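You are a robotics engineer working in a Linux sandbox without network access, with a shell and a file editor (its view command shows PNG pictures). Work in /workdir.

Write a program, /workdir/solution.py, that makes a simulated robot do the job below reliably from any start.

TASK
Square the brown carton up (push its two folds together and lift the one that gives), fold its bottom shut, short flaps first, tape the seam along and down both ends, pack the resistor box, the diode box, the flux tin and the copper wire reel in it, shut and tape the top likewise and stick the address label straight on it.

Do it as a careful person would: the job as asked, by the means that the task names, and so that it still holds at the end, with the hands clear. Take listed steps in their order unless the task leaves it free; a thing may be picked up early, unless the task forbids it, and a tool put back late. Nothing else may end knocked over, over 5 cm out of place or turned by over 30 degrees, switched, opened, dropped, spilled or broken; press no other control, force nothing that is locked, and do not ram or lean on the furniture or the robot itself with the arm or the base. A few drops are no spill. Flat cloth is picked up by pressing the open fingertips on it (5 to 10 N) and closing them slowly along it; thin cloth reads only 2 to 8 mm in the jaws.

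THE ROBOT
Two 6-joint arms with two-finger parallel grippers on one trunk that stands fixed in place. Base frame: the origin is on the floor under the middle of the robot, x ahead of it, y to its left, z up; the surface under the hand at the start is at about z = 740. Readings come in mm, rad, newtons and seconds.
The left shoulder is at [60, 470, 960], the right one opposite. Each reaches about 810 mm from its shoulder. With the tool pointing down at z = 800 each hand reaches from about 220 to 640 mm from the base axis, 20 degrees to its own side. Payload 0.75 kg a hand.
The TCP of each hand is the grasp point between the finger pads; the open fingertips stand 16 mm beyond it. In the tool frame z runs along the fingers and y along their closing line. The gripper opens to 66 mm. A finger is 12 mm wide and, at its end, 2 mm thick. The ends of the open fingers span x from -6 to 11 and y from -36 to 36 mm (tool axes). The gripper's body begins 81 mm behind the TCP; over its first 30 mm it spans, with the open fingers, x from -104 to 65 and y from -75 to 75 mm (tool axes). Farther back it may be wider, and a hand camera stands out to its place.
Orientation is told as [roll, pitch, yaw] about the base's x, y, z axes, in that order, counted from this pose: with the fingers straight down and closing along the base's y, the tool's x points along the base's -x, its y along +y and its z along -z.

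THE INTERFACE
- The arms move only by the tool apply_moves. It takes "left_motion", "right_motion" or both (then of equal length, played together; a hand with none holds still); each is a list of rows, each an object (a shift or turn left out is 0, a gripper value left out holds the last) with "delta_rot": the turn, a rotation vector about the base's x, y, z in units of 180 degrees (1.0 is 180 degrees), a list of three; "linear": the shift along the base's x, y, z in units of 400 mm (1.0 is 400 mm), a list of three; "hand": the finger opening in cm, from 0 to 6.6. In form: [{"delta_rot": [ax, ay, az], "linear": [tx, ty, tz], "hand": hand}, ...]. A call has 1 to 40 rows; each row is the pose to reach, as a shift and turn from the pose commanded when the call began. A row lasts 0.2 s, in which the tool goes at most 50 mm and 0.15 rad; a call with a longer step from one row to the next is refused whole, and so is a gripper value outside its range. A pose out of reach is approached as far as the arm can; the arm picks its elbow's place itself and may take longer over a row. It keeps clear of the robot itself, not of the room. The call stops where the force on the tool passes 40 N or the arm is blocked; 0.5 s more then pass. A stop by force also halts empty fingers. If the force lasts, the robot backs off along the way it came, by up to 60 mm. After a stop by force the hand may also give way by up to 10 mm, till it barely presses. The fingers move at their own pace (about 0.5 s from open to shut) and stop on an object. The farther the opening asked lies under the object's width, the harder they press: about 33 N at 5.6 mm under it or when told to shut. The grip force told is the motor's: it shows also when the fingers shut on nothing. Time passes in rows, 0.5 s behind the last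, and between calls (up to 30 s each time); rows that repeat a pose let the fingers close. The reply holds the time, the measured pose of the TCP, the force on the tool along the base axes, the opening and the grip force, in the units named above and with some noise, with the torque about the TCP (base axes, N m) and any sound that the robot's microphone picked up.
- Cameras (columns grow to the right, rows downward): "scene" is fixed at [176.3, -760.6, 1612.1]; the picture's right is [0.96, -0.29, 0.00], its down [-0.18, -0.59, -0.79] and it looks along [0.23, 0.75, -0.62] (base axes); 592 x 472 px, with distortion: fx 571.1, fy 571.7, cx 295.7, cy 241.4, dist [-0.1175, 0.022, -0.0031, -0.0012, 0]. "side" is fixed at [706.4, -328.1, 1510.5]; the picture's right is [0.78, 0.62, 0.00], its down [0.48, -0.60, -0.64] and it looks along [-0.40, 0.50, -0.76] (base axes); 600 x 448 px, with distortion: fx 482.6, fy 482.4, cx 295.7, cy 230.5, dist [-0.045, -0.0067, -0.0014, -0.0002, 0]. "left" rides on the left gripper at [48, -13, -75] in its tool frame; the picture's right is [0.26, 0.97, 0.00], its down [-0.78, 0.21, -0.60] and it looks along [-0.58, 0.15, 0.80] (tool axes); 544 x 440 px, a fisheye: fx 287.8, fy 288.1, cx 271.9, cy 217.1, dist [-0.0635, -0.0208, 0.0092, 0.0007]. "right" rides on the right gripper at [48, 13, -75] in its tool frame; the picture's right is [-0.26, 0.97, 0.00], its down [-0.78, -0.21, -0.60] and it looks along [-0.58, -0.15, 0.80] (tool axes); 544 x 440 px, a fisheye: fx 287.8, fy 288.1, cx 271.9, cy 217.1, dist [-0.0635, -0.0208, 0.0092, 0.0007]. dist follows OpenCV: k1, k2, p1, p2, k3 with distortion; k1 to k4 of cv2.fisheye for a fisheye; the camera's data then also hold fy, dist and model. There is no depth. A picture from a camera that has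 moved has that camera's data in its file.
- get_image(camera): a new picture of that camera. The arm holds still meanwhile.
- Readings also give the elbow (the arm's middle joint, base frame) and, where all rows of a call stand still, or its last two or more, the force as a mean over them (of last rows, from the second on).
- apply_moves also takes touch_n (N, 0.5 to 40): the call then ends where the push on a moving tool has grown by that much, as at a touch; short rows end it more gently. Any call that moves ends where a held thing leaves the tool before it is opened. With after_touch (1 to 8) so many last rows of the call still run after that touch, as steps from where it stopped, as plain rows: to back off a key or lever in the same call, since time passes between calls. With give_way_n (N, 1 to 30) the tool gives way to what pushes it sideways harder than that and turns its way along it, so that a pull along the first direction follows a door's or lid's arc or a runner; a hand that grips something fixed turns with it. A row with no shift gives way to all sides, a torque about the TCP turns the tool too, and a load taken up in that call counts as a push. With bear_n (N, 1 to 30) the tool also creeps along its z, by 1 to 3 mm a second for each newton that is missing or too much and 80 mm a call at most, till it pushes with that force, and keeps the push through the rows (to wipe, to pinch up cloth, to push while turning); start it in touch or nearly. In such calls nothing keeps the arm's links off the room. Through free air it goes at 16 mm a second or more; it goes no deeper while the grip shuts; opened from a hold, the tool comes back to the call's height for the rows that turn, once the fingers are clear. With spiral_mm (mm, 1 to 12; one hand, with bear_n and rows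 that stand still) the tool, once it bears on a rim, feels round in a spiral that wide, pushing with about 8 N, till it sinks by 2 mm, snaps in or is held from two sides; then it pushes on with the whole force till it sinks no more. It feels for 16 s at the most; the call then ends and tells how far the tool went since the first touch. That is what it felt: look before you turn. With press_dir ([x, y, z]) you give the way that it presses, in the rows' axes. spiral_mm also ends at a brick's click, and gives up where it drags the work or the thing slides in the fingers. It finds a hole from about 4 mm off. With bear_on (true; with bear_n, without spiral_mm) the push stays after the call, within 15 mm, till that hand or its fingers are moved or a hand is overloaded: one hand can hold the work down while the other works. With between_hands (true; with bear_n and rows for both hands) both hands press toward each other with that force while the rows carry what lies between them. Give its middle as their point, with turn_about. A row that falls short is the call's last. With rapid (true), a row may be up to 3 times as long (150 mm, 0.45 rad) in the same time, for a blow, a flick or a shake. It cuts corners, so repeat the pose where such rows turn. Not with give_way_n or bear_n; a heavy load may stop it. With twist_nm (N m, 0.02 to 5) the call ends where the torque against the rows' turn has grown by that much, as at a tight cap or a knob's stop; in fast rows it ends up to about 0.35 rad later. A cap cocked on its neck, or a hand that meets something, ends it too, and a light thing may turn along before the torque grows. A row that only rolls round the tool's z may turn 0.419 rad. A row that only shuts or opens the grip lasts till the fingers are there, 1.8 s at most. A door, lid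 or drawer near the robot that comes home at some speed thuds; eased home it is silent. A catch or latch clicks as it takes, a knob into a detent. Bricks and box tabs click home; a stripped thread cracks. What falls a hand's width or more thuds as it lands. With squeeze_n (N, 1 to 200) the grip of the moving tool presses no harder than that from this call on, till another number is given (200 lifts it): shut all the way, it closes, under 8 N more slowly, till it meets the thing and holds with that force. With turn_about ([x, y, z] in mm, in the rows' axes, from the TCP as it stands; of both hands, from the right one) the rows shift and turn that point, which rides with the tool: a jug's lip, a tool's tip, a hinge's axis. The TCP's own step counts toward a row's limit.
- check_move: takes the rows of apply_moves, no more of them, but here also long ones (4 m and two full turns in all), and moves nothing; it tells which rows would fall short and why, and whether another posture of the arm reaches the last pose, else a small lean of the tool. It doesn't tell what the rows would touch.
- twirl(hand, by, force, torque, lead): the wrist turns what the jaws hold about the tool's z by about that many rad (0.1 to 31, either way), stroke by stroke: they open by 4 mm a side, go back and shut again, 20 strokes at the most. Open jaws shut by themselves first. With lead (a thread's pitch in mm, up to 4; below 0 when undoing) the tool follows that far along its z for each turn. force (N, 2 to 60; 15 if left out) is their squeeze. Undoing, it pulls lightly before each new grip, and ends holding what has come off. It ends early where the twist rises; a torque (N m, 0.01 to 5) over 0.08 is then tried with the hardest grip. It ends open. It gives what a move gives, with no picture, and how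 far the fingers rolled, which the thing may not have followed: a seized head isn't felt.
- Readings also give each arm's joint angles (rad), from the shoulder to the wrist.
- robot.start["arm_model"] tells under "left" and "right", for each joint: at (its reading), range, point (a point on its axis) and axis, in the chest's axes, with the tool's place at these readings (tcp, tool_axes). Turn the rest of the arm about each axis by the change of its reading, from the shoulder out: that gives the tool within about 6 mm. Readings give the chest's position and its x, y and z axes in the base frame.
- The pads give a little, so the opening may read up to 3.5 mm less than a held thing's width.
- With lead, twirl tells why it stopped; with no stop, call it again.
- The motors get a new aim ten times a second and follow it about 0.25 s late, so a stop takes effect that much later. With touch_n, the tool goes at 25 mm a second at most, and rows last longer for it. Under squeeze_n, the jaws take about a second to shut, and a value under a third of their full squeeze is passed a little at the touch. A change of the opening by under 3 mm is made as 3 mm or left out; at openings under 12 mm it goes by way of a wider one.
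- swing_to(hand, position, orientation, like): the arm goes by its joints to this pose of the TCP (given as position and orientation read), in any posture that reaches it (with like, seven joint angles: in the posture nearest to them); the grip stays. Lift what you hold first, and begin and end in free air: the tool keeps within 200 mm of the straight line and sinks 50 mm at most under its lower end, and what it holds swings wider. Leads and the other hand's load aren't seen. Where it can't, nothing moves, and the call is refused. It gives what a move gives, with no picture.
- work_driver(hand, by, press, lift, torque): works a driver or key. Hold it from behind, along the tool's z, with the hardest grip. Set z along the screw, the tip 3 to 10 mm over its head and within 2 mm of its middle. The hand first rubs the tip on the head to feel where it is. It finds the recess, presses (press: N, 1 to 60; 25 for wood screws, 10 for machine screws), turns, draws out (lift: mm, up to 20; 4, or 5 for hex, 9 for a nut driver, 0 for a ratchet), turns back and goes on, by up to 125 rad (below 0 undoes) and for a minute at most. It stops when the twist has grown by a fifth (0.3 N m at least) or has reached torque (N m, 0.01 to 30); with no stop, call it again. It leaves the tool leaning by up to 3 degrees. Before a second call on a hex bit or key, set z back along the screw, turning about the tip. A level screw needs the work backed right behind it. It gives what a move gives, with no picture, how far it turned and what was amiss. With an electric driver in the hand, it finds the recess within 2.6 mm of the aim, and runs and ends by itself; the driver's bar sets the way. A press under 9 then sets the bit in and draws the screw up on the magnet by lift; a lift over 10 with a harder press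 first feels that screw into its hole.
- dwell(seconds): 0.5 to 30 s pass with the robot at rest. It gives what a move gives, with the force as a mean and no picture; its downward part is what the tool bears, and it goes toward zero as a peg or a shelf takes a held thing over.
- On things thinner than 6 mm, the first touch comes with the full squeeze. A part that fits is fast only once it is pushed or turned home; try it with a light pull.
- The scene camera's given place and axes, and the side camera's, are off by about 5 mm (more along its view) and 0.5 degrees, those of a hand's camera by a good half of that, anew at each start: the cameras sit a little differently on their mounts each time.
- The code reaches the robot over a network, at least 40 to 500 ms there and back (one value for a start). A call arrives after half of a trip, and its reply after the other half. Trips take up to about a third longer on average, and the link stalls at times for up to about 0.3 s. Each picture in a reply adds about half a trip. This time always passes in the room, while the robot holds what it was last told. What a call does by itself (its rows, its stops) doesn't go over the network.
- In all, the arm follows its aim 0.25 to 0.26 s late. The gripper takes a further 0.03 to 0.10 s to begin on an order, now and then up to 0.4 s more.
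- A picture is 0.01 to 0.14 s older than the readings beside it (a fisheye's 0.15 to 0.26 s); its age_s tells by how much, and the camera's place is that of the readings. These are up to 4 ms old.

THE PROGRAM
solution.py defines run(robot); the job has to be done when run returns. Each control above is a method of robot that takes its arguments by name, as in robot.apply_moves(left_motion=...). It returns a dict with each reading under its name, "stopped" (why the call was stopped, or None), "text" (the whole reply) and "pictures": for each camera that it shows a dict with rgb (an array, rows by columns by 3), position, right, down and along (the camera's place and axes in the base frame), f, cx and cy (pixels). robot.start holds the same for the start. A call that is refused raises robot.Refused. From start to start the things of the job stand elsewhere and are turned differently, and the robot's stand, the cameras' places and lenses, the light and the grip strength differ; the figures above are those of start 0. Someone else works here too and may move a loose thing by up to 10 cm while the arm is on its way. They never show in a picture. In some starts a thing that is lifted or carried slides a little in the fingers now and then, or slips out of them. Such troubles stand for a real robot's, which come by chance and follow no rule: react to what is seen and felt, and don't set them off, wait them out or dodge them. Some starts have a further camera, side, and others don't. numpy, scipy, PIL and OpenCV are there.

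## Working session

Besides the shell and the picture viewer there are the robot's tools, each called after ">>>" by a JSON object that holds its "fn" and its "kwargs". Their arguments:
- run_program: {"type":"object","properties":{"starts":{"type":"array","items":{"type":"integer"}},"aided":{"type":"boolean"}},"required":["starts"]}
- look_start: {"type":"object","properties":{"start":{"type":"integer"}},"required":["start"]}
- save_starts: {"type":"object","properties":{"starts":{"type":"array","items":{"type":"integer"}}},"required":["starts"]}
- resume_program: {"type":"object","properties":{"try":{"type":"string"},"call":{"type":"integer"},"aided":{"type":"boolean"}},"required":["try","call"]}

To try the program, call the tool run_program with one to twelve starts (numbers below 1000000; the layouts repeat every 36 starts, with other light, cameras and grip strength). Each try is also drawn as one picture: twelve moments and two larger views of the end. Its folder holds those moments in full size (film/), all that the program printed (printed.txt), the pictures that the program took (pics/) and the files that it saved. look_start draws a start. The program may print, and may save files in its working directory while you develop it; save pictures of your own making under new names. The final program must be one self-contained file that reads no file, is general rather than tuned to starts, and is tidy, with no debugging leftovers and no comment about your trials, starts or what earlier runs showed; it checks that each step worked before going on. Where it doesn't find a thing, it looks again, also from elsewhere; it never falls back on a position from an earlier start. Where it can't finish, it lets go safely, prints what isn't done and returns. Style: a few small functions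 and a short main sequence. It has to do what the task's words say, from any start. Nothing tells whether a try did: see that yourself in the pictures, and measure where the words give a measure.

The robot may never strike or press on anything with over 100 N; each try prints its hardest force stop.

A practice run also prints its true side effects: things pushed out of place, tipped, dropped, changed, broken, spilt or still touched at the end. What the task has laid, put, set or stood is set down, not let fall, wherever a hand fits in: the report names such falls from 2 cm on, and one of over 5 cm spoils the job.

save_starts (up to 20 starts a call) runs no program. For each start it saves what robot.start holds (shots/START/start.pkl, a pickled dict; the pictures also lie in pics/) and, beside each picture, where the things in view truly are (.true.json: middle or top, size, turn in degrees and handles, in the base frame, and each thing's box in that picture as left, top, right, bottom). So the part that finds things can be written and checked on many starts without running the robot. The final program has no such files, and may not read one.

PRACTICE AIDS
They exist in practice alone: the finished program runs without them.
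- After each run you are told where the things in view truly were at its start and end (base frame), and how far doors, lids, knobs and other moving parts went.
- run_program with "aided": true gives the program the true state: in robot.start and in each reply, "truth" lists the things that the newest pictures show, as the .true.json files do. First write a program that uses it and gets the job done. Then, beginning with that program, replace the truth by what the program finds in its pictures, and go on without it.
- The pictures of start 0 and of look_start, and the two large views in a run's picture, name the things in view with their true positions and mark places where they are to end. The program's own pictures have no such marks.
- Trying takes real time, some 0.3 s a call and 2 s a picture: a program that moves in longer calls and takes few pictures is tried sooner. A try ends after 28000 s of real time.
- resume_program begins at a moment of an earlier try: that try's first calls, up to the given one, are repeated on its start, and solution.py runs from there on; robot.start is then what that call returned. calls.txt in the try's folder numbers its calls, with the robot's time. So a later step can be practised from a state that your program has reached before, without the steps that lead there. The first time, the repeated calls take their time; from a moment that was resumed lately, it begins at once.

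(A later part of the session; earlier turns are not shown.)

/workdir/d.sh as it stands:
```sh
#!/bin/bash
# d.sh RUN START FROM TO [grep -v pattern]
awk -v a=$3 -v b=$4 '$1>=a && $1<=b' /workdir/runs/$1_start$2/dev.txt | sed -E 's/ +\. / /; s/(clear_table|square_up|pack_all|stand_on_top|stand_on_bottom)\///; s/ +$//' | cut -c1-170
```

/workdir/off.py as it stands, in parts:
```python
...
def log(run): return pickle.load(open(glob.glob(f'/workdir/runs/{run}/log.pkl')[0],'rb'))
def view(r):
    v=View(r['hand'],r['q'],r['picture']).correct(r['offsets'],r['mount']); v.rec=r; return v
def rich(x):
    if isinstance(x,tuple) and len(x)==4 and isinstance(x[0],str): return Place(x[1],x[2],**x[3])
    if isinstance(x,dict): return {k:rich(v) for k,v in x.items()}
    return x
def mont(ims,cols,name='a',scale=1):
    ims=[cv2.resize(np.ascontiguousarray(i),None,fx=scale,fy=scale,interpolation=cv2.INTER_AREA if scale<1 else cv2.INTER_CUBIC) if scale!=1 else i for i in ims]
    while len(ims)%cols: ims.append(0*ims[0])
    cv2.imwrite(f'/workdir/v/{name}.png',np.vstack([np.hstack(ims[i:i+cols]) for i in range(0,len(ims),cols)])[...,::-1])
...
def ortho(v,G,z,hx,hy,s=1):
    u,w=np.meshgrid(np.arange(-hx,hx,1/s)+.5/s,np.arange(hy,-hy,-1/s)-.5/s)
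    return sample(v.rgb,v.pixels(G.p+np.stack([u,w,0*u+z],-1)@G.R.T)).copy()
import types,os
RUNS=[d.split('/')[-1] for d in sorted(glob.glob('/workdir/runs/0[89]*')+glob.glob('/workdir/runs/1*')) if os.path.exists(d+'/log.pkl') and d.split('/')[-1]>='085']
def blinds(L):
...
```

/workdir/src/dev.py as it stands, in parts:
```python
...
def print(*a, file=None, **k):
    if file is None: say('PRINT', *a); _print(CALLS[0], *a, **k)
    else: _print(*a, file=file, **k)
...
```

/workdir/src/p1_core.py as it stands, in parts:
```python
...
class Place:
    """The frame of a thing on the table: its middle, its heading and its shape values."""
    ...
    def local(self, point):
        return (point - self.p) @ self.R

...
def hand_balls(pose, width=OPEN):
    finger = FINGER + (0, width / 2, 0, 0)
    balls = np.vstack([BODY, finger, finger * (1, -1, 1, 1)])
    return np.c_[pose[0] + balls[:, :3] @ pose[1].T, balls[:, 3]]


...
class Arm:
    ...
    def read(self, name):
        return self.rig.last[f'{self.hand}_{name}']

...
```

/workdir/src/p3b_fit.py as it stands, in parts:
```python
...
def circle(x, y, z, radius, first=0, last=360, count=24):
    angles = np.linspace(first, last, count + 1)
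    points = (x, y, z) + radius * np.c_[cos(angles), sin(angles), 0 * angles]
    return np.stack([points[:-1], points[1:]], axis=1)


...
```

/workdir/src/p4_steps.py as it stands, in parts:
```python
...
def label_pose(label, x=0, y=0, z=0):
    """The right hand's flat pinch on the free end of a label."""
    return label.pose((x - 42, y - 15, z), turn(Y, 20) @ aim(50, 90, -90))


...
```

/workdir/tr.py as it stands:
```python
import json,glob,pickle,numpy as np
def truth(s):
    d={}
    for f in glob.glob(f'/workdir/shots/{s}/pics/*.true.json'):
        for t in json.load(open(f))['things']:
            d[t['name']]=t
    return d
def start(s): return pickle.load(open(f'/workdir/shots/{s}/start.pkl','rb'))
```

>>> {"fn": "run_program", "kwargs": {"starts": [3,4,5,6,7,8,9,10], "aided": true}}

```text
start 3: the program ran to its end; ended at 1317 s after 673 calls; force stops 0; side effects: none; picture: runs/094_start3/film.png
truly, at the start (base frame, mm): resistor box middle [330.0, 1.0, 755.0], turned -151.0 degrees; brown carton inside top [414.0, 334.0, 818.0], turned -96.0 degrees; diode box middle [479.0, 17.0, 754.0], turned -110.0 degrees; flux tin middle [473.0, -76.0, 753.0], turned 138.0 degrees; copper wire reel middle [341.0, -102.0, 756.0], turned 139.0 degrees; address label middle [584.0, -27.0, 815.0], turned -84.0 degrees; brown carton left bottom flap middle [377.0, 373.0, 748.0], turned to 0.0 degrees (shut 90.0, open 0.0); brown carton front bottom flap middle [370.0, 339.0, 742.0], turned to 0.0 degrees (shut 90.0, open 0.0); brown carton left wall middle [462.0, 364.0, 748.0], turned to 2.0 degrees (shut 90.0, open 0.0); brown carton back bottom flap middle [354.0, 190.0, 751.0], turned to 0.0 degrees (shut 90.0, open 0.0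); brown carton back wall middle [442.0, 180.0, 751.0], turned to 178.0 degrees (shut 90.0, open 0.0); brown carton right bottom flap middle [354.0, 155.0, 744.0], turned to -0.0 degrees (shut 90.0, open 0.0); brown carton left top flap middle [546.0, 356.0, 748.0], turned to 0.0 degrees (shut 90.0, open 0.0); brown carton right wall middle [438.0, 145.0, 744.0], turned to 2.0 degrees (shut 90.0, open 0.0); brown carton front top flap middle [546.0, 320.0, 742.0], turned to 0.0 degrees (shut 90.0, open 0.0); brown carton back top flap middle [530.0, 171.0, 751.0], turned to 0.0 degrees (shut 90.0, open 0.0)
truly, at the end (base frame, mm): brown carton middle [439.0, 130.0, 792.0], turned -147.0 degrees; resistor box middle [396.0, 155.0, 761.0], turned -58.0 degrees; brown carton inside top [397.0, 195.0, 748.0], turned -147.0 degrees; diode box middle [446.0, 177.0, 761.0], turned -57.0 degrees; flux tin middle [363.0, 215.0, 758.0], turned -48.0 degrees; copper wire reel middle [423.0, 252.0, 763.0], turned -87.0 degrees; address label middle [584.0, -27.0, 815.0], turned -84.0 degrees; brown carton back top flap middle [334.0, 282.0, 866.0], turned to -53.9 degrees (shut 90.0, open 0.0); brown carton right top flap middle [331.0, 154.0, 832.0], turned to 100.3 degrees (shut 90.0, open 0.0); brown carton front top flap middle [455.0, 104.0, 866.0], turned to -53.9 degrees (shut 90.0, open 0.0); brown carton right wall middle [300.0, 133.0, 792.0], turned to 87.5 degrees (shut 90.0, open 0.0); brown carton left top flap middle [458.0, 231.0, 842.0], turned to 85.9 degrees (shut 90.0, open 0.0); brown carton back wall middle [351.0, 256.0, 792.0], turned to 92.5 degrees (shut 90.0, open 0.0); brown carton right bottom flap middle [332.0, 155.0, 745.0], turned to 89.7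 degrees (shut 90.0, open 0.0); brown carton left wall middle [489.0, 253.0, 792.0], turned to 87.5 degrees (shut 90.0, open 0.0); brown carton front bottom flap middle [418.0, 162.0, 742.0], turned to 90.0 degrees (shut 90.0, open 0.0)
truly, parts that move: brown carton left bottom flap turns from 90 (shut) to 0 (open) degrees: 0 at the start, 0 to 166.6 on the way, 89.7 at the end; brown carton front bottom flap turns from 90 (shut) to 0 (open) degrees: 0 at the start, -1.5 to 90.6 on the way, 90 at the end; brown carton left wall turns from 90 (shut) to 0 (open) degrees: 2 at the start, 2 to 135 on the way, 87.5 at the end; brown carton back bottom flap turns from 90 (shut) to 0 (open) degrees: 0 at the start, -8.7 to 90.6 on the way, 90 at the end; brown carton back wall turns from 90 (shut) to 0 (open) degrees: 178 at the start, 45 to 178 on the way, 92.5 at the end; brown carton right bottom flap turns from 90 (shut) to 0 (open) degrees: -0 at the start, -0 to 167.1 on the way, 89.7 at the end; brown carton left top flap turns from 90 (shut) to 0 (open) degrees: 0 at the start, -8.9 to 141.6 on the way, 85.9 at the end; brown carton right wall turns from 90 (shut) to 0 (open) degrees: 2 at the start, 2 to 135 on the way, 87.5 at the end
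351 rips [2, 4, 1, 1, 2, 5, 2, 2]
376 bare []
592 fold the short flaps: they spring back
617 fold the short flaps: they spring back
642 fold the short flaps: they spring back
669 fold the short flaps: they spring back
673 Not done: fold the short flaps stage 11

start 4: the program ran to its end; ended at 1509 s after 780 calls; force stops 0; side effects: none; picture: runs/094_start4/film.png
truly, at the start (base frame, mm): resistor box middle [323.0, 25.0, 755.0], turned 44.0 degrees; brown carton inside top [478.0, 351.0, 818.0], turned -113.0 degrees; diode box middle [432.0, 20.0, 754.0], turned -8.0 degrees; flux tin middle [405.0, -77.0, 753.0], turned 132.0 degrees; copper wire reel middle [312.0, -112.0, 756.0], turned -17.0 degrees; address label middle [579.0, -29.0, 815.0], turned -86.0 degrees; brown carton back bottom flap middle [378.0, 230.0, 751.0], turned to 0.0 degrees (shut 90.0, open 0.0); brown carton front bottom flap middle [437.0, 368.0, 742.0], turned to 0.0 degrees (shut 90.0, open 0.0); brown carton right bottom flap middle [368.0, 197.0, 744.0], turned to -0.0 degrees (shut 90.0, open 0.0); brown carton left bottom flap middle [454.0, 399.0, 748.0], turned to 0.0 degrees (shut 90.0, open 0.0); brown carton back wall middle [460.0, 196.0, 751.0], turned to 178.0 degrees (shut 90.0, open 0.0); black banana plug middle [329.0, -192.0, 746.0], turned 90.0 degrees; brown carton right wall middle [446.0, 163.0, 744.0], turned to 2.0 degrees (shut 90.0, open 0.0); blue banana plug middle [391.0, -189.0, 746.0], turned 90.0 degrees; brown carton left wall middle [533.0, 366.0, 748.0], turned to 2.0 degrees (shut 90.0, open 0.0); green banana plug middle [298.0, -225.0, 746.0], turned 90.0 degrees
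truly, at the end (base frame, mm): brown carton middle [417.0, 122.0, 792.0], turned -148.0 degrees; address label middle [394.0, 156.0, 845.0], turned -58.0 degrees; black banana plug middle [329.0, -192.0, 746.0], turned 90.0 degrees; green banana plug middle [298.0, -225.0, 746.0], turned 90.0 degrees; red banana plug middle [360.0, -227.0, 746.0], turned 90.0 degrees; blue banana plug middle [391.0, -189.0, 746.0], turned 90.0 degrees; yellow banana plug middle [422.0, -223.0, 746.0], turned 90.0 degrees; brown carton back top flap middle [352.0, 218.0, 843.0], turned to 90.2 degrees (shut 90.0, open 0.0); brown carton left top flap middle [437.0, 225.0, 839.0], turned to 90.0 degrees (shut 90.0, open 0.0); brown carton back wall middle [332.0, 250.0, 792.0], turned to 91.6 degrees (shut 90.0, open 0.0); red tape gun middle [444.0, 544.0, 769.0], turned 2.0 degrees; brown carton right top flap middle [312.0, 147.0, 836.0], turned to 95.2 degrees (shut 90.0, open 0.0); brown carton front top flap middle [397.0, 154.0, 843.0], turned to 90.3 degrees (shut 90.0, open 0.0); brown carton left wall middle [469.0, 246.0, 792.0], turned to 88.4 degrees (shut 90.0, open 0.0); brown carton right wall middle [280.0, 126.0, 792.0], turned to 88.4 degrees (shut 90.0, open 0.0); label feeder middle [605.0, -27.0, 777.0], turned -86.0 degrees
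truly, parts that move: brown carton back bottom flap turns from 90 (shut) to 0 (open) degrees: 0 at the start, -6.2 to 90.6 on the way, 90 at the end; brown carton front bottom flap turns from 90 (shut) to 0 (open) degrees: 0 at the start, -1.4 to 90.5 on the way, 90 at the end; brown carton right bottom flap turns from 90 (shut) to 0 (open) degrees: -0 at the start, -0 to 172 on the way, 89.7 at the end; brown carton left bottom flap turns from 90 (shut) to 0 (open) degrees: 0 at the start, 0 to 164 on the way, 89.7 at the end; brown carton back wall turns from 90 (shut) to 0 (open) degrees: 178 at the start, 45 to 178 on the way, 91.6 at the end; brown carton right wall turns from 90 (shut) to 0 (open) degrees: 2 at the start, 2 to 135 on the way, 88.4 at the end; brown carton left wall turns from 90 (shut) to 0 (open) degrees: 2 at the start, 2 to 135 on the way, 88.4 at the end; brown carton right top flap turns from 90 (shut) to 0 (open) degrees: -0 at the start, -0 to 164.9 on the way, 95.2 at the end
342 rips [4, 1, 2, 5, 2, 2]
370 bare []
624 fold the long flaps: they spring back
724 rips [4, 1, 2, 5, 2, 3]
749 bare []
780 DONE t1508

start 5: the program ran to its end; ended at 1575 s after 705 calls; force stops 0; side effects: none; picture: runs/094_start5/film.png
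truly, at the start (base frame, mm): resistor box middle [307.0, 37.0, 755.0], turned -112.0 degrees; brown carton inside top [440.0, 340.0, 818.0], turned -86.0 degrees; diode box middle [459.0, 19.0, 754.0], turned -171.0 degrees; flux tin middle [458.0, -86.0, 753.0], turned 157.0 degrees; copper wire reel middle [367.0, -68.0, 756.0], turned -128.0 degrees; address label middle [551.0, -7.0, 815.0], turned -94.0 degrees; brown carton left bottom flap middle [397.0, 373.0, 748.0], turned to 0.0 degrees (shut 90.0, open 0.0); brown carton front bottom flap middle [396.0, 337.0, 742.0], turned to 0.0 degrees (shut 90.0, open 0.0); brown carton left wall middle [482.0, 378.0, 748.0], turned to 2.0 degrees (shut 90.0, open 0.0); red tape gun middle [439.0, 554.0, 769.0], turned 1.0 degrees; black banana plug middle [329.0, -191.0, 746.0], turned 90.0 degrees; brown carton back bottom flap middle [406.0, 188.0, 751.0], turned to 0.0 degrees (shut 90.0, open 0.0); blue banana plug middle [391.0, -188.0, 746.0], turned 90.0 degrees; green banana plug middle [298.0, -224.0, 746.0], turned 90.0 degrees; brown carton left top flap middle [567.0, 384.0, 748.0], turned to 0.0 degrees (shut 90.0, open 0.0); red banana plug middle [360.0, -226.0, 746.0], turned 90.0 degrees
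truly, at the end (base frame, mm): brown carton middle [420.0, 128.0, 792.0], turned -146.0 degrees; address label middle [395.0, 162.0, 845.0], turned -55.0 degrees; black banana plug middle [329.0, -191.0, 746.0], turned 90.0 degrees; green banana plug middle [298.0, -224.0, 746.0], turned 90.0 degrees; red banana plug middle [360.0, -226.0, 746.0], turned 90.0 degrees; blue banana plug middle [391.0, -188.0, 746.0], turned 90.0 degrees; yellow banana plug middle [422.0, -222.0, 746.0], turned 90.0 degrees; brown carton back top flap middle [350.0, 220.0, 843.0], turned to 90.2 degrees (shut 90.0, open 0.0); brown carton left top flap middle [437.0, 229.0, 835.0], turned to 96.2 degrees (shut 90.0, open 0.0); brown carton back wall middle [329.0, 252.0, 792.0], turned to 92.6 degrees (shut 90.0, open 0.0); red tape gun middle [440.0, 551.0, 769.0], turned 1.0 degrees; brown carton right top flap middle [312.0, 150.0, 834.0], turned to 97.9 degrees (shut 90.0, open 0.0); brown carton front top flap middle [399.0, 159.0, 843.0], turned to 90.5 degrees (shut 90.0, open 0.0); brown carton left wall middle [467.0, 252.0, 792.0], turned to 87.4 degrees (shut 90.0, open 0.0); brown carton right wall middle [281.0, 127.0, 792.0], turned to 87.4 degrees (shut 90.0, open 0.0); label feeder middle [577.0, -9.0, 777.0], turned -94.0 degrees
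truly, parts that move: brown carton left bottom flap turns from 90 (shut) to 0 (open) degrees: 0 at the start, 0 to 172 on the way, 89.7 at the end; brown carton front bottom flap turns from 90 (shut) to 0 (open) degrees: 0 at the start, -1.5 to 90.6 on the way, 90 at the end; brown carton left wall turns from 90 (shut) to 0 (open) degrees: 2 at the start, 2 to 135 on the way, 87.4 at the end; brown carton back bottom flap turns from 90 (shut) to 0 (open) degrees: 0 at the start, -6.9 to 90.6 on the way, 90 at the end; brown carton left top flap turns from 90 (shut) to 0 (open) degrees: 0 at the start, -5.5 to 161.3 on the way, 96.2 at the end; brown carton right wall turns from 90 (shut) to 0 (open) degrees: 2 at the start, 2 to 135 on the way, 87.4 at the end; brown carton back wall turns from 90 (shut) to 0 (open) degrees: 178 at the start, 45 to 178 on the way, 92.6 at the end; brown carton back top flap turns from 90 (shut) to 0 (open) degrees: 0 at the start, -95.9 to 90.5 on the way, 90.2 at the end
316 rips [2, 5, 1, 3, 5, 1, 1, 3]
341 bare []
647 rips [5, 1, 1, 5, 2, 4]
672 bare []
705 DONE t1574

start 6: the program ran to its end; ended at 1699 s after 877 calls; force stops 2, the hardest at 47 N; side effects: none; picture: runs/094_start6/film.png
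truly, at the start (base frame, mm): resistor box middle [318.0, 26.0, 755.0], turned 92.0 degrees; brown carton inside top [477.0, 347.0, 818.0], turned -119.0 degrees; diode box middle [444.0, 30.0, 754.0], turned -112.0 degrees; flux tin middle [475.0, -75.0, 753.0], turned 89.0 degrees; copper wire reel middle [330.0, -96.0, 756.0], turned -98.0 degrees; address label middle [556.0, 4.0, 815.0], turned -93.0 degrees; brown carton left bottom flap middle [459.0, 397.0, 748.0], turned to 0.0 degrees (shut 90.0, open 0.0); brown carton front bottom flap middle [439.0, 368.0, 742.0], turned to 0.0 degrees (shut 90.0, open 0.0); brown carton left wall middle [533.0, 356.0, 748.0], turned to 2.0 degrees (shut 90.0, open 0.0); brown carton back bottom flap middle [366.0, 237.0, 751.0], turned to 0.0 degrees (shut 90.0, open 0.0); red tape gun middle [429.0, 548.0, 769.0], turned 4.0 degrees; brown carton back wall middle [444.0, 194.0, 751.0], turned to 178.0 degrees (shut 90.0, open 0.0); brown carton left top flap middle [608.0, 314.0, 748.0], turned to 0.0 degrees (shut 90.0, open 0.0); brown carton right bottom flap middle [352.0, 205.0, 744.0], turned to -0.0 degrees (shut 90.0, open 0.0); brown carton front top flap middle [594.0, 282.0, 742.0], turned to 0.0 degrees (shut 90.0, open 0.0); brown carton right wall middle [426.0, 163.0, 744.0], turned to 2.0 degrees (shut 90.0, open 0.0)
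truly, at the end (base frame, mm): brown carton middle [431.0, 128.0, 792.0], turned -147.0 degrees; address label middle [408.0, 166.0, 845.0], turned -56.0 degrees; black banana plug middle [329.0, -192.0, 746.0], turned 90.0 degrees; green banana plug middle [298.0, -225.0, 746.0], turned 90.0 degrees; red banana plug middle [360.0, -227.0, 746.0], turned 90.0 degrees; blue banana plug middle [391.0, -189.0, 746.0], turned 90.0 degrees; yellow banana plug middle [422.0, -223.0, 746.0], turned 90.0 degrees; brown carton back top flap middle [363.0, 221.0, 843.0], turned to 90.1 degrees (shut 90.0, open 0.0); brown carton back wall middle [342.0, 253.0, 792.0], turned to 92.5 degrees (shut 90.0, open 0.0); brown carton left top flap middle [449.0, 230.0, 835.0], turned to 95.6 degrees (shut 90.0, open 0.0); red tape gun middle [430.0, 551.0, 769.0], turned -3.0 degrees; brown carton right top flap middle [324.0, 151.0, 836.0], turned to 94.9 degrees (shut 90.0, open 0.0); brown carton front top flap middle [410.0, 160.0, 843.0], turned to 90.4 degrees (shut 90.0, open 0.0); brown carton right wall middle [293.0, 129.0, 792.0], turned to 87.5 degrees (shut 90.0, open 0.0); brown carton left wall middle [480.0, 252.0, 792.0], turned to 87.5 degrees (shut 90.0, open 0.0); label feeder middle [582.0, 2.0, 777.0], turned -93.0 degrees
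truly, parts that move: brown carton left bottom flap turns from 90 (shut) to 0 (open) degrees: 0 at the start, 0 to 162.5 on the way, 89.7 at the end; brown carton front bottom flap turns from 90 (shut) to 0 (open) degrees: 0 at the start, -2.5 to 90.4 on the way, 90 at the end; brown carton left wall turns from 90 (shut) to 0 (open) degrees: 2 at the start, 2 to 135 on the way, 87.5 at the end; brown carton back bottom flap turns from 90 (shut) to 0 (open) degrees: 0 at the start, -6.7 to 90.6 on the way, 90 at the end; brown carton back wall turns from 90 (shut) to 0 (open) degrees: 178 at the start, 45 to 178 on the way, 92.5 at the end; brown carton left top flap turns from 90 (shut) to 0 (open) degrees: 0 at the start, -4.9 to 164.6 on the way, 95.6 at the end; brown carton right bottom flap turns from 90 (shut) to 0 (open) degrees: -0 at the start, -0 to 163.7 on the way, 89.7 at the end; brown carton front top flap turns from 90 (shut) to 0 (open) degrees: 0 at the start, -90.8 to 90.4 on the way, 90.4 at the end
150 square the carton up: stopped in row 7 (right hand): the force on the tool passed its limit at 40 N (the readings are from after the stop); the commanded pose is now the measured one
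376 rips [4, 1, 3, 5, 2, 2]
404 bare []
515 pack the diode box: it is not in the fingers
538 pack the diode box: stopped in row 2 (left hand): the force on the tool passed its limit at 47 N (the readings are from after the stop); the commanded pose is now the measured one
687 fold the short flaps: they spring back
818 rips [4, 1, 1, 5, 2, 3]
846 bare []
877 DONE t1698

start 7: the program ran to its end; ended at 1827 s after 805 calls; force stops 0; side effects: none; picture: runs/094_start7/film.png
truly, at the start (base frame, mm): resistor box middle [333.0, 11.0, 755.0], turned -110.0 degrees; brown carton inside top [374.0, 343.0, 818.0], turned -98.0 degrees; diode box middle [483.0, -2.0, 754.0], turned -117.0 degrees; flux tin middle [413.0, -103.0, 753.0], turned -171.0 degrees; copper wire reel middle [315.0, -110.0, 756.0], turned 60.0 degrees; address label middle [585.0, -26.0, 815.0], turned -112.0 degrees; brown carton left bottom flap middle [338.0, 384.0, 748.0], turned to 0.0 degrees (shut 90.0, open 0.0); brown carton front bottom flap middle [330.0, 349.0, 742.0], turned to 0.0 degrees (shut 90.0, open 0.0); brown carton left wall middle [423.0, 372.0, 748.0], turned to 2.0 degrees (shut 90.0, open 0.0); brown carton back bottom flap middle [310.0, 201.0, 751.0], turned to 0.0 degrees (shut 90.0, open 0.0); brown carton back wall middle [398.0, 189.0, 751.0], turned to 178.0 degrees (shut 90.0, open 0.0); brown carton left top flap middle [507.0, 361.0, 748.0], turned to 0.0 degrees (shut 90.0, open 0.0); brown carton front top flap middle [506.0, 326.0, 742.0], turned to 0.0 degrees (shut 90.0, open 0.0); brown carton right bottom flap middle [309.0, 165.0, 744.0], turned to -0.0 degrees (shut 90.0, open 0.0); brown carton right wall middle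 [394.0, 154.0, 744.0], turned to 2.0 degrees (shut 90.0, open 0.0); red tape gun middle [430.0, 539.0, 769.0], turned -1.0 degrees
truly, at the end (base frame, mm): brown carton middle [432.0, 121.0, 792.0], turned -146.0 degrees; address label middle [403.0, 154.0, 845.0], turned -55.0 degrees; black banana plug middle [329.0, -192.0, 746.0], turned 90.0 degrees; green banana plug middle [298.0, -225.0, 746.0], turned 90.0 degrees; red banana plug middle [360.0, -227.0, 746.0], turned 90.0 degrees; blue banana plug middle [391.0, -189.0, 746.0], turned 90.0 degrees; yellow banana plug middle [422.0, -223.0, 746.0], turned 90.0 degrees; brown carton back top flap middle [362.0, 213.0, 843.0], turned to 90.2 degrees (shut 90.0, open 0.0); brown carton back wall middle [340.0, 244.0, 792.0], turned to 92.5 degrees (shut 90.0, open 0.0); brown carton left top flap middle [448.0, 223.0, 832.0], turned to 100.8 degrees (shut 90.0, open 0.0); red tape gun middle [438.0, 535.0, 769.0], turned 0.0 degrees; brown carton right top flap middle [324.0, 142.0, 834.0], turned to 98.4 degrees (shut 90.0, open 0.0); brown carton right wall middle [293.0, 120.0, 792.0], turned to 87.5 degrees (shut 90.0, open 0.0); brown carton front top flap middle [410.0, 153.0, 843.0], turned to 90.6 degrees (shut 90.0, open 0.0); brown carton left wall middle [478.0, 245.0, 792.0], turned to 87.5 degrees (shut 90.0, open 0.0); label feeder middle [609.0, -36.0, 777.0], turned -112.0 degrees
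truly, parts that move: brown carton left bottom flap turns from 90 (shut) to 0 (open) degrees: 0 at the start, 0 to 165.2 on the way, 89.7 at the end; brown carton front bottom flap turns from 90 (shut) to 0 (open) degrees: 0 at the start, -1.5 to 90.6 on the way, 90 at the end; brown carton left wall turns from 90 (shut) to 0 (open) degrees: 2 at the start, 2 to 135 on the way, 87.5 at the end; brown carton back bottom flap turns from 90 (shut) to 0 (open) degrees: 0 at the start, -7.8 to 90.7 on the way, 90 at the end; brown carton back wall turns from 90 (shut) to 0 (open) degrees: 178 at the start, 45 to 178 on the way, 92.5 at the end; brown carton left top flap turns from 90 (shut) to 0 (open) degrees: 0 at the start, -8.9 to 168.6 on the way, 100.8 at the end; brown carton front top flap turns from 90 (shut) to 0 (open) degrees: 0 at the start, -97.4 to 90.6 on the way, 90.6 at the end; brown carton right bottom flap turns from 90 (shut) to 0 (open) degrees: -0 at the start, -0 to 170.4 on the way, 89.7 at the end
366 rips [4, 1, 3, 5, 2, 2]
390 bare []
625 fold the short flaps: they spring back
745 rips [4, 1, 1, 2, 5, 2, 4]
770 bare []
805 DONE t1826

start 8: the program ran to its end; ended at 1737 s after 773 calls; force stops 1, the hardest at 48 N; side effects: none; picture: runs/094_start8/film.png
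truly, at the start (base frame, mm): resistor box middle [318.0, 65.0, 755.0], turned -17.0 degrees; brown carton inside top [385.0, 353.0, 818.0], turned -95.0 degrees; diode box middle [423.0, 25.0, 754.0], turned -166.0 degrees; flux tin middle [453.0, -61.0, 753.0], turned 81.0 degrees; copper wire reel middle [332.0, -50.0, 756.0], turned 75.0 degrees; address label middle [565.0, -47.0, 815.0], turned -84.0 degrees; brown carton left bottom flap middle [348.0, 392.0, 748.0], turned to 0.0 degrees (shut 90.0, open 0.0); brown carton left wall middle [433.0, 384.0, 748.0], turned to 2.0 degrees (shut 90.0, open 0.0); brown carton front bottom flap middle [341.0, 357.0, 742.0], turned to 0.0 degrees (shut 90.0, open 0.0); black banana plug middle [329.0, -192.0, 746.0], turned 90.0 degrees; brown carton right bottom flap middle [328.0, 173.0, 744.0], turned to -0.0 degrees (shut 90.0, open 0.0); brown carton left top flap middle [517.0, 376.0, 748.0], turned to 0.0 degrees (shut 90.0, open 0.0); blue banana plug middle [391.0, -189.0, 746.0], turned 90.0 degrees; brown carton front top flap middle [518.0, 341.0, 742.0], turned to 0.0 degrees (shut 90.0, open 0.0); green banana plug middle [298.0, -225.0, 746.0], turned 90.0 degrees; brown carton back bottom flap middle [327.0, 208.0, 751.0], turned to 0.0 degrees (shut 90.0, open 0.0)
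truly, at the end (base frame, mm): brown carton middle [426.0, 126.0, 792.0], turned -145.0 degrees; address label middle [565.0, -47.0, 815.0], turned -84.0 degrees; brown carton back top flap middle [356.0, 219.0, 843.0], turned to 90.2 degrees (shut 90.0, open 0.0); brown carton left top flap middle [441.0, 230.0, 839.0], turned to 90.0 degrees (shut 90.0, open 0.0); brown carton front top flap middle [404.0, 158.0, 843.0], turned to 90.3 degrees (shut 90.0, open 0.0); brown carton right top flap middle [319.0, 147.0, 835.0], turned to 95.7 degrees (shut 90.0, open 0.0); brown carton left wall middle [472.0, 252.0, 792.0], turned to 88.3 degrees (shut 90.0, open 0.0); brown carton back wall middle [335.0, 250.0, 792.0], turned to 91.7 degrees (shut 90.0, open 0.0); brown carton right wall middle [288.0, 124.0, 792.0], turned to 88.3 degrees (shut 90.0, open 0.0); blue banana plug middle [391.0, -189.0, 746.0], turned 90.0 degrees; black banana plug middle [329.0, -192.0, 746.0], turned 90.0 degrees; label feeder middle [591.0, -44.0, 777.0], turned -84.0 degrees; red banana plug middle [360.0, -227.0, 746.0], turned 90.0 degrees; yellow banana plug middle [422.0, -223.0, 746.0], turned 90.0 degrees; green banana plug middle [298.0, -225.0, 746.0], turned 90.0 degrees; carton leaflet middle [748.0, 345.0, 873.0], turned -99.0 degrees
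truly, parts that move: brown carton left bottom flap turns from 90 (shut) to 0 (open) degrees: 0 at the start, 0 to 168.2 on the way, 89.7 at the end; brown carton left wall turns from 90 (shut) to 0 (open) degrees: 2 at the start, 2 to 135 on the way, 88.3 at the end; brown carton front bottom flap turns from 90 (shut) to 0 (open) degrees: 0 at the start, -1.5 to 90.5 on the way, 90 at the end; brown carton right bottom flap turns from 90 (shut) to 0 (open) degrees: -0 at the start, -0 to 164.1 on the way, 89.7 at the end; brown carton left top flap turns from 90 (shut) to 0 (open) degrees: 0 at the start, -5.4 to 141.5 on the way, 90 at the end; brown carton front top flap turns from 90 (shut) to 0 (open) degrees: 0 at the start, -91.8 to 90.4 on the way, 90.3 at the end; brown carton back bottom flap turns from 90 (shut) to 0 (open) degrees: 0 at the start, -7.3 to 90.5 on the way, 90 at the end; brown carton back wall turns from 90 (shut) to 0 (open) degrees: 178 at the start, 45 to 178 on the way, 91.7 at the end
350 rips [4, 1, 3, 5, 2, 2]
375 bare []
694 rips [3, 1, 1, 2, 5, 2, 3, 1]
719 bare []
734 stick the label on: stopped in row 7 (right hand): the force on the tool passed its limit at 48 N (the readings are from after the stop); the commanded pose is now the measured one
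753 stick the label on: a pose was out of reach
769 stick the label on: a pose was out of reach
773 Not done: stick the label on stage 14

start 9: the program ran to its end; ended at 1518 s after 757 calls; force stops 0; side effects: none; picture: runs/094_start9/film.png
truly, at the start (base frame, mm): resistor box middle [339.0, 12.0, 755.0], turned -132.0 degrees; brown carton inside top [381.0, 337.0, 818.0], turned -78.0 degrees; diode box middle [473.0, 32.0, 754.0], turned 82.0 degrees; flux tin middle [453.0, -99.0, 753.0], turned 80.0 degrees; copper wire reel middle [326.0, -87.0, 756.0], turned -91.0 degrees; address label middle [573.0, -23.0, 815.0], turned -108.0 degrees; brown carton left wall middle [417.0, 381.0, 748.0], turned to 2.0 degrees (shut 90.0, open 0.0); brown carton left bottom flap middle [334.0, 363.0, 748.0], turned to 0.0 degrees (shut 90.0, open 0.0); brown carton front bottom flap middle [338.0, 328.0, 742.0], turned to 0.0 degrees (shut 90.0, open 0.0); brown carton left top flap middle [500.0, 399.0, 748.0], turned to 0.0 degrees (shut 90.0, open 0.0); red tape gun middle [421.0, 552.0, 769.0], turned -1.0 degrees; brown carton front top flap middle [511.0, 365.0, 742.0], turned to 0.0 degrees (shut 90.0, open 0.0); brown carton back wall middle [456.0, 200.0, 751.0], turned to 178.0 degrees (shut 90.0, open 0.0); brown carton back bottom flap middle [369.0, 181.0, 751.0], turned to 0.0 degrees (shut 90.0, open 0.0); wiring chart middle [687.0, -390.0, 894.0], turned -90.0 degrees; brown carton back top flap middle [543.0, 219.0, 751.0], turned to 0.0 degrees (shut 90.0, open 0.0)
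truly, at the end (base frame, mm): brown carton middle [427.0, 115.0, 792.0], turned -147.0 degrees; address label middle [401.0, 145.0, 845.0], turned -58.0 degrees; black banana plug middle [329.0, -192.0, 746.0], turned 90.0 degrees; green banana plug middle [298.0, -225.0, 746.0], turned 90.0 degrees; red banana plug middle [360.0, -227.0, 746.0], turned 90.0 degrees; blue banana plug middle [391.0, -189.0, 746.0], turned 90.0 degrees; yellow banana plug middle [422.0, -223.0, 746.0], turned 90.0 degrees; brown carton back top flap middle [359.0, 209.0, 843.0], turned to 90.2 degrees (shut 90.0, open 0.0); brown carton left top flap middle [445.0, 217.0, 834.0], turned to 98.5 degrees (shut 90.0, open 0.0); brown carton back wall middle [338.0, 241.0, 792.0], turned to 92.6 degrees (shut 90.0, open 0.0); red tape gun middle [421.0, 530.0, 769.0], turned 7.0 degrees; brown carton right top flap middle [319.0, 139.0, 834.0], turned to 98.1 degrees (shut 90.0, open 0.0); brown carton front top flap middle [406.0, 147.0, 843.0], turned to 90.6 degrees (shut 90.0, open 0.0); brown carton right wall middle [288.0, 117.0, 792.0], turned to 87.4 degrees (shut 90.0, open 0.0); brown carton left wall middle [476.0, 239.0, 792.0], turned to 87.4 degrees (shut 90.0, open 0.0); label feeder middle [598.0, -31.0, 777.0], turned -108.0 degrees
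truly, parts that move: brown carton left wall turns from 90 (shut) to 0 (open) degrees: 2 at the start, 2 to 135 on the way, 87.4 at the end; brown carton left bottom flap turns from 90 (shut) to 0 (open) degrees: 0 at the start, 0 to 166.3 on the way, 89.7 at the end; brown carton front bottom flap turns from 90 (shut) to 0 (open) degrees: 0 at the start, -1.6 to 90.6 on the way, 90 at the end; brown carton left top flap turns from 90 (shut) to 0 (open) degrees: 0 at the start, -6.2 to 163.7 on the way, 98.5 at the end; brown carton front top flap turns from 90 (shut) to 0 (open) degrees: 0 at the start, -92.8 to 90.6 on the way, 90.6 at the end; brown carton back wall turns from 90 (shut) to 0 (open) degrees: 178 at the start, 45 to 178 on the way, 92.6 at the end; brown carton back bottom flap turns from 90 (shut) to 0 (open) degrees: 0 at the start, -8.3 to 90.6 on the way, 90 at the end; brown carton back top flap turns from 90 (shut) to 0 (open) degrees: 0 at the start, -96.5 to 90.6 on the way, 90.2 at the end
326 rips [3, 1, 1, 5, 2, 2]
351 bare []
579 fold the short flaps: they spring back
700 rips [4, 1, 1, 2, 5, 2, 4]
726 bare []
757 DONE t1517

start 10: the program ran to its end; ended at 1494 s after 734 calls; force stops 0; side effects: none; picture: runs/094_start10/film.png
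truly, at the start (base frame, mm): resistor box middle [327.0, 11.0, 755.0], turned -165.0 degrees; brown carton inside top [353.0, 342.0, 818.0], turned -92.0 degrees; diode box middle [430.0, -3.0, 754.0], turned -24.0 degrees; flux tin middle [439.0, -119.0, 753.0], turned -100.0 degrees; copper wire reel middle [298.0, -91.0, 756.0], turned 58.0 degrees; address label middle [556.0, -50.0, 815.0], turned -118.0 degrees; brown carton left bottom flap middle [314.0, 379.0, 748.0], turned to 0.0 degrees (shut 90.0, open 0.0); brown carton front bottom flap middle [309.0, 344.0, 742.0], turned to 0.0 degrees (shut 90.0, open 0.0); brown carton left wall middle [399.0, 376.0, 748.0], turned to 2.0 degrees (shut 90.0, open 0.0); brown carton left top flap middle [484.0, 372.0, 748.0], turned to 0.0 degrees (shut 90.0, open 0.0); brown carton back bottom flap middle [303.0, 194.0, 751.0], turned to 0.0 degrees (shut 90.0, open 0.0); brown carton front top flap middle [487.0, 337.0, 742.0], turned to 0.0 degrees (shut 90.0, open 0.0); brown carton back wall middle [392.0, 191.0, 751.0], turned to 178.0 degrees (shut 90.0, open 0.0); red tape gun middle [429.0, 537.0, 769.0], turned 0.0 degrees; black banana plug middle [329.0, -192.0, 746.0], turned 90.0 degrees; blue banana plug middle [391.0, -189.0, 746.0], turned 90.0 degrees
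truly, at the end (base frame, mm): brown carton middle [426.0, 117.0, 792.0], turned -146.0 degrees; address label middle [403.0, 151.0, 845.0], turned -55.0 degrees; black banana plug middle [329.0, -192.0, 746.0], turned 90.0 degrees; green banana plug middle [298.0, -225.0, 746.0], turned 90.0 degrees; red banana plug middle [360.0, -227.0, 746.0], turned 90.0 degrees; blue banana plug middle [391.0, -189.0, 746.0], turned 90.0 degrees; yellow banana plug middle [422.0, -223.0, 746.0], turned 90.0 degrees; brown carton back top flap middle [356.0, 209.0, 843.0], turned to 90.3 degrees (shut 90.0, open 0.0); brown carton left top flap middle [443.0, 219.0, 832.0], turned to 100.2 degrees (shut 90.0, open 0.0); brown carton back wall middle [335.0, 241.0, 792.0], turned to 92.6 degrees (shut 90.0, open 0.0); red tape gun middle [434.0, 537.0, 769.0], turned -3.0 degrees; brown carton right top flap middle [318.0, 138.0, 832.0], turned to 100.1 degrees (shut 90.0, open 0.0); brown carton right wall middle [287.0, 116.0, 792.0], turned to 87.4 degrees (shut 90.0, open 0.0); brown carton left wall middle [473.0, 241.0, 792.0], turned to 87.4 degrees (shut 90.0, open 0.0); brown carton front top flap middle [404.0, 148.0, 843.0], turned to 90.6 degrees (shut 90.0, open 0.0); label feeder middle [579.0, -62.0, 777.0], turned -118.0 degrees
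truly, parts that move: brown carton left bottom flap turns from 90 (shut) to 0 (open) degrees: 0 at the start, 0 to 165.4 on the way, 89.7 at the end; brown carton front bottom flap turns from 90 (shut) to 0 (open) degrees: 0 at the start, -1.5 to 90.6 on the way, 90 at the end; brown carton left wall turns from 90 (shut) to 0 (open) degrees: 2 at the start, 2 to 125.7 on the way, 87.4 at the end; brown carton left top flap turns from 90 (shut) to 0 (open) degrees: 0 at the start, -6.1 to 166.2 on the way, 100.2 at the end; brown carton back bottom flap turns from 90 (shut) to 0 (open) degrees: 0 at the start, -8.4 to 90.6 on the way, 90 at the end; brown carton front top flap turns from 90 (shut) to 0 (open) degrees: 0 at the start, -95.4 to 90.6 on the way, 90.6 at the end; brown carton back wall turns from 90 (shut) to 0 (open) degrees: 178 at the start, 45 to 178 on the way, 92.6 at the end; brown carton right bottom flap turns from 90 (shut) to 0 (open) degrees: -0 at the start, -0 to 164.9 on the way, 89.7 at the end
133 square the carton up: neither fold gives
338 rips [3, 1, 1, 5, 1, 1, 2]
363 bare []
680 rips [3, 1, 1, 3, 4, 1, 1, 3, 1]
705 bare []
734 DONE t1493
```

```bash
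cd /workdir; head -24 v/t21.out | cut -c1-150
```

```text
multiprocessing.pool.RemoteTraceback: 
"""
Traceback (most recent call last):
  File "/workdir/t21.py", line 5, in do
    L=log(run); B=blinds(L); out=[]; seen=None
                  ~~~~~~^^^
  File "/workdir/off.py", line 26, in blinds
    vs=[view(e['views'][0]) for e in L[:20] if e['views'][0]['hand']==h]; b=blind_spots(vs)
                                                                            ~~~~~~~~~~~^^^^
  File "p3b_fit", line 34, in blind_spots
    if x is None: return 'None'
                ^^^^^^^^^^^^^^^
ValueError: zero-size array to reduction operation maximum which has no identity
```

```bash
cd /workdir
cp -r src src_094; sed -i "s/if os.path.exists(d+'\/log.pkl') and/if os.path.exists(d+'\/log.pkl') and open(d+'\/dev.txt').readline().count('STAGE 0') and/" off.py; head -1 runs/094_start3/dev.txt
./d.sh 094 8 720 740; ./d.sh 094 8 745 753; ./d.sh 094 6 505 540 | grep -v "find_carton t"
```

```text
1    .  t0 l 376,301,1022 e0,0,0 F1,0,0 w66  
720 stick_label/take_label/find_label t1626 l 407,217,1050 e1,-1,1 F6,-3,3 w66
721 stick_label/take_label/find_label t1629 r 378,-51,1018 e1,0,-1 F-6,-9,-5 w66
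725 stick_label/take_label/find_label label TRUE 565,-47,815 y6  GOT 560,-51,815 y5  q106,94 0.3s
726 stick_label/take_label t1635 l 331,429,1078 e-1,1,2 F4,0,2 w66
727 stick_label/take_label t1639 r 301,-170,1018 e-1,0,1 F2,4,1 w66
728 stick_label/take_label t1642 r 479,-117,946 e-1,-2,-11 F0,1,2 w66
729 stick_label/take_label t1643 r 486,-113,831 e1,0,-1 F-4,-2,4 w24
730 stick_label/take_label t1644 r 489,-112,829 e-1,0,1 F-3,-2,3 w24
731 stick_label/take_label t1646 r 503,-96,818 e-1,1,0 F-4,-3,3 w24
732 stick_label/take_label t1649 r 513,-76,816 e6,7,-1 F-12,-9,10 w24 stopped in row 7 (right hand): the force on the tool passed its limit at 48 N (the readings are from
733 stick_label/take_label t1650 l 329,430,1077 e0,0,0 F0,1,0 w66
734 stick_label/take_label t1651 r 513,-76,816 e0,0,0 F-9,-5,6 w24
734 PRINT stick the label on: stopped in row 7 (right hand): the force on the tool passed its limit at 48 N (the readings are from after the stop); the commanded pose is 
735 withdraw/release t1652 l 328,430,1077 e0,0,0 F0,1,-1 w66
736 withdraw/release t1653 r 513,-76,816 e0,0,0 F-4,-4,2 w24
737 withdraw/release t1654 r 513,-76,816 e0,0,0 F-3,-2,1 w39
738 withdraw/release t1657 r 487,-116,888 e0,-1,0 F4,3,-4 w39
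739 withdraw/release t1658 l 328,430,1077 e0,0,0 F0,-1,0 w66
740 withdraw/release t1659 r 487,-117,888 e0,0,0 F0,0,0 w39
748 stick_label/find_carton carton TRUE 380,188,792 y35 lstanding s91 c1 n95 f90 r90 l90 t0 GOT 379,186,792 y35 lstanding s91 c1 n98 f87 r90 l90 q84 0.9s
749 stick_label/take_label/find_label t1681 l 408,217,1053 e0,-2,-1 F-5,3,-4 w66
750 stick_label/take_label/find_label t1689 r 201,56,1121 e166,-99,-96 F-6,-8,-4 w66
751 stick_label/take_label/find_label t1692 r 362,-39,1018 e16,-11,0 F-4,-5,-2 w66  right hand out of reach, approached as far as the arm can: row 8 (row 8: joint 4, 5 at
752 stick_label/take_label/find_label t1693 l 409,215,1054 e0,0,0 F1,0,0 w66
753 stick_label/take_label/find_label t1694 r 362,-39,1017 e0,0,0 F4,4,1 w66
753 PRINT stick the label on: a pose was out of reach
505 pack/pick t987 r 300,-170,1018 e0,0,2 F3,4,2 w66
506 pack/pick t991 l 419,10,868 e0,-1,-1 F-4,6,0 w66
508 pack/pick/find_good good diode box TRUE 438,-9,754 y-59  GOT 432,-11,754 y-60  q118 1.7s
509 pack/pick t996 l 438,-21,792 e0,-1,2 F1,-2,2 w62
510 pack/pick t997 l 439,-21,792 e-1,-1,2 F-6,7,1 w62
511 pack/pick t998 l 437,-20,792 e2,-1,2 F6,-7,-2 w62
512 pack/pick t999 l 439,-22,794 e0,0,0 F7,-8,-2 w62
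513 pack/pick t1000 l 438,-22,757 e0,0,-3 F1,-2,2 w62
514 pack/pick t1001 l 438,-21,753 e1,0,1 F0,0,2 w62
515 pack/pick t1003 l 437,-21,752 e1,-1,2 F-2,0,1 w0
515 PRINT pack the diode box: it is not in the fingers
516 withdraw/release t1003 l 438,-21,752 e0,0,0 F-1,2,0 w0
517 withdraw/release t1005 l 438,-22,752 e-1,1,0 F3,-4,-2 w15
518 withdraw/release t1007 l 430,-7,858 e-1,1,0 F-1,1,-3 w15
519 withdraw/release t1008 r 299,-172,1017 e0,0,0 F0,0,0 w66
520 withdraw/release t1009 l 431,-8,859 e0,1,0 F1,-1,0 w15
521 withdraw/release t1010 r 299,-172,1017 e0,0,0 F0,0,1 w66
527 pack/find_carton carton TRUE 350,286,792 y6 lstanding s92 c1 n0 f0 r-48 l-51 t0 GOT 348,284,792 y6 lstanding s92 c1 n0 f0 r-50 l-52 q87 2.0s
528 pack/pick t1025 r 300,-169,1017 e0,-1,3 F2,4,1 w66
529 pack/pick t1029 l 419,13,868 e0,-2,-1 F-4,6,0 w66
531 pack/pick/find_good good diode box TRUE 483,33,754 y-60  GOT 476,30,754 y-59  q108 1.6s
532 pack/pick t1034 l 454,64,861 e1,0,0 F6,-6,-1 w66
534 pack/pick/find_good good diode box TRUE 483,33,754 y-60  GOT 477,32,754 y-60  q109 1.5s
535 pack/pick t1038 l 485,22,810 e-1,0,-16 F-10,12,17 w61
536 pack/pick t1039 l 487,22,811 e-3,-1,-17 F2,0,5 w61 stopped in row 2 (left hand): the force on the tool passed its limit at 47 N (the readings are from after the stop)
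537 pack/pick t1040 l 487,21,811 e0,0,0 F-6,6,5 w62
538 pack/pick t1040 r 299,-172,1016 e0,0,0 F1,0,0 w66
538 PRINT pack the diode box: stopped in row 2 (left hand): the force on the tool passed its limit at 47 N (the readings are from after the stop); the commanded pose is n
539 withdraw/release t1041 l 487,21,811 e0,0,0 F-9,10,6 w61
540 withdraw/release t1043 l 487,21,810 e0,1,1 F-9,9,6 w66
```

```bash
cd /workdir; python3 - <<'E'
from off import *
exec(open('src/p4_steps.py').read())
L=log('094_start8'); e=[e for e in L if e['kind']=='label'][1]; lab=rich(e['got']); vs=[view(r) for r in e['views']]
P=label_pose(lab,-6,-7,0); B=hand_balls(P,24); print(B[[10,11,12,13,14,0,4,5,6,7,8,9]])
ims=[]
for v in vs:
    G=Place((500,-130,0),-90); im=ortho(v,G,790,150,170,1.6)
    for b in B:
        u=G.local(b[:3]); cv2.circle(im,(int((u[0]+150)*1.6),int((170-u[1])*1.6)),int(b[3]*1.6),(0,255,0) if b[2]-b[3]>800 else (255,0,255),1)
    ims.append(im)
mont(ims,2)
from tr import truth
for n in (8,13,1,6): print({k:(t['centre'],t['size']) for k,t in truth(n).items() if 'centre' in t and 'size' in t and t['centre'][1]<-130 and t['centre'][0]>440 and t['centre'][1]>-330})
E
```

```text
[[ 477.5 -184.8  831.5   20. ]
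 [ 368.6 -131.3  869.3   32. ]
 [ 399.5 -154.4  858.9   18. ]
 [ 435.5 -196.   847.1   35. ]
 [ 416.8 -224.5  854.8   35. ]
 [ 470.7 -157.8  897.    22. ]
 [ 429.8 -161.4  784.2   22. ]
 [ 458.2 -147.9  903.3   16. ]
 [ 416.  -151.6  786.8   16. ]
 [ 486.8 -169.3  893.6   16. ]
 [ 444.6 -173.   777.1   16. ]
 [ 502.1 -191.1  822.8   24. ]]
{}
{}
{}
{}
```

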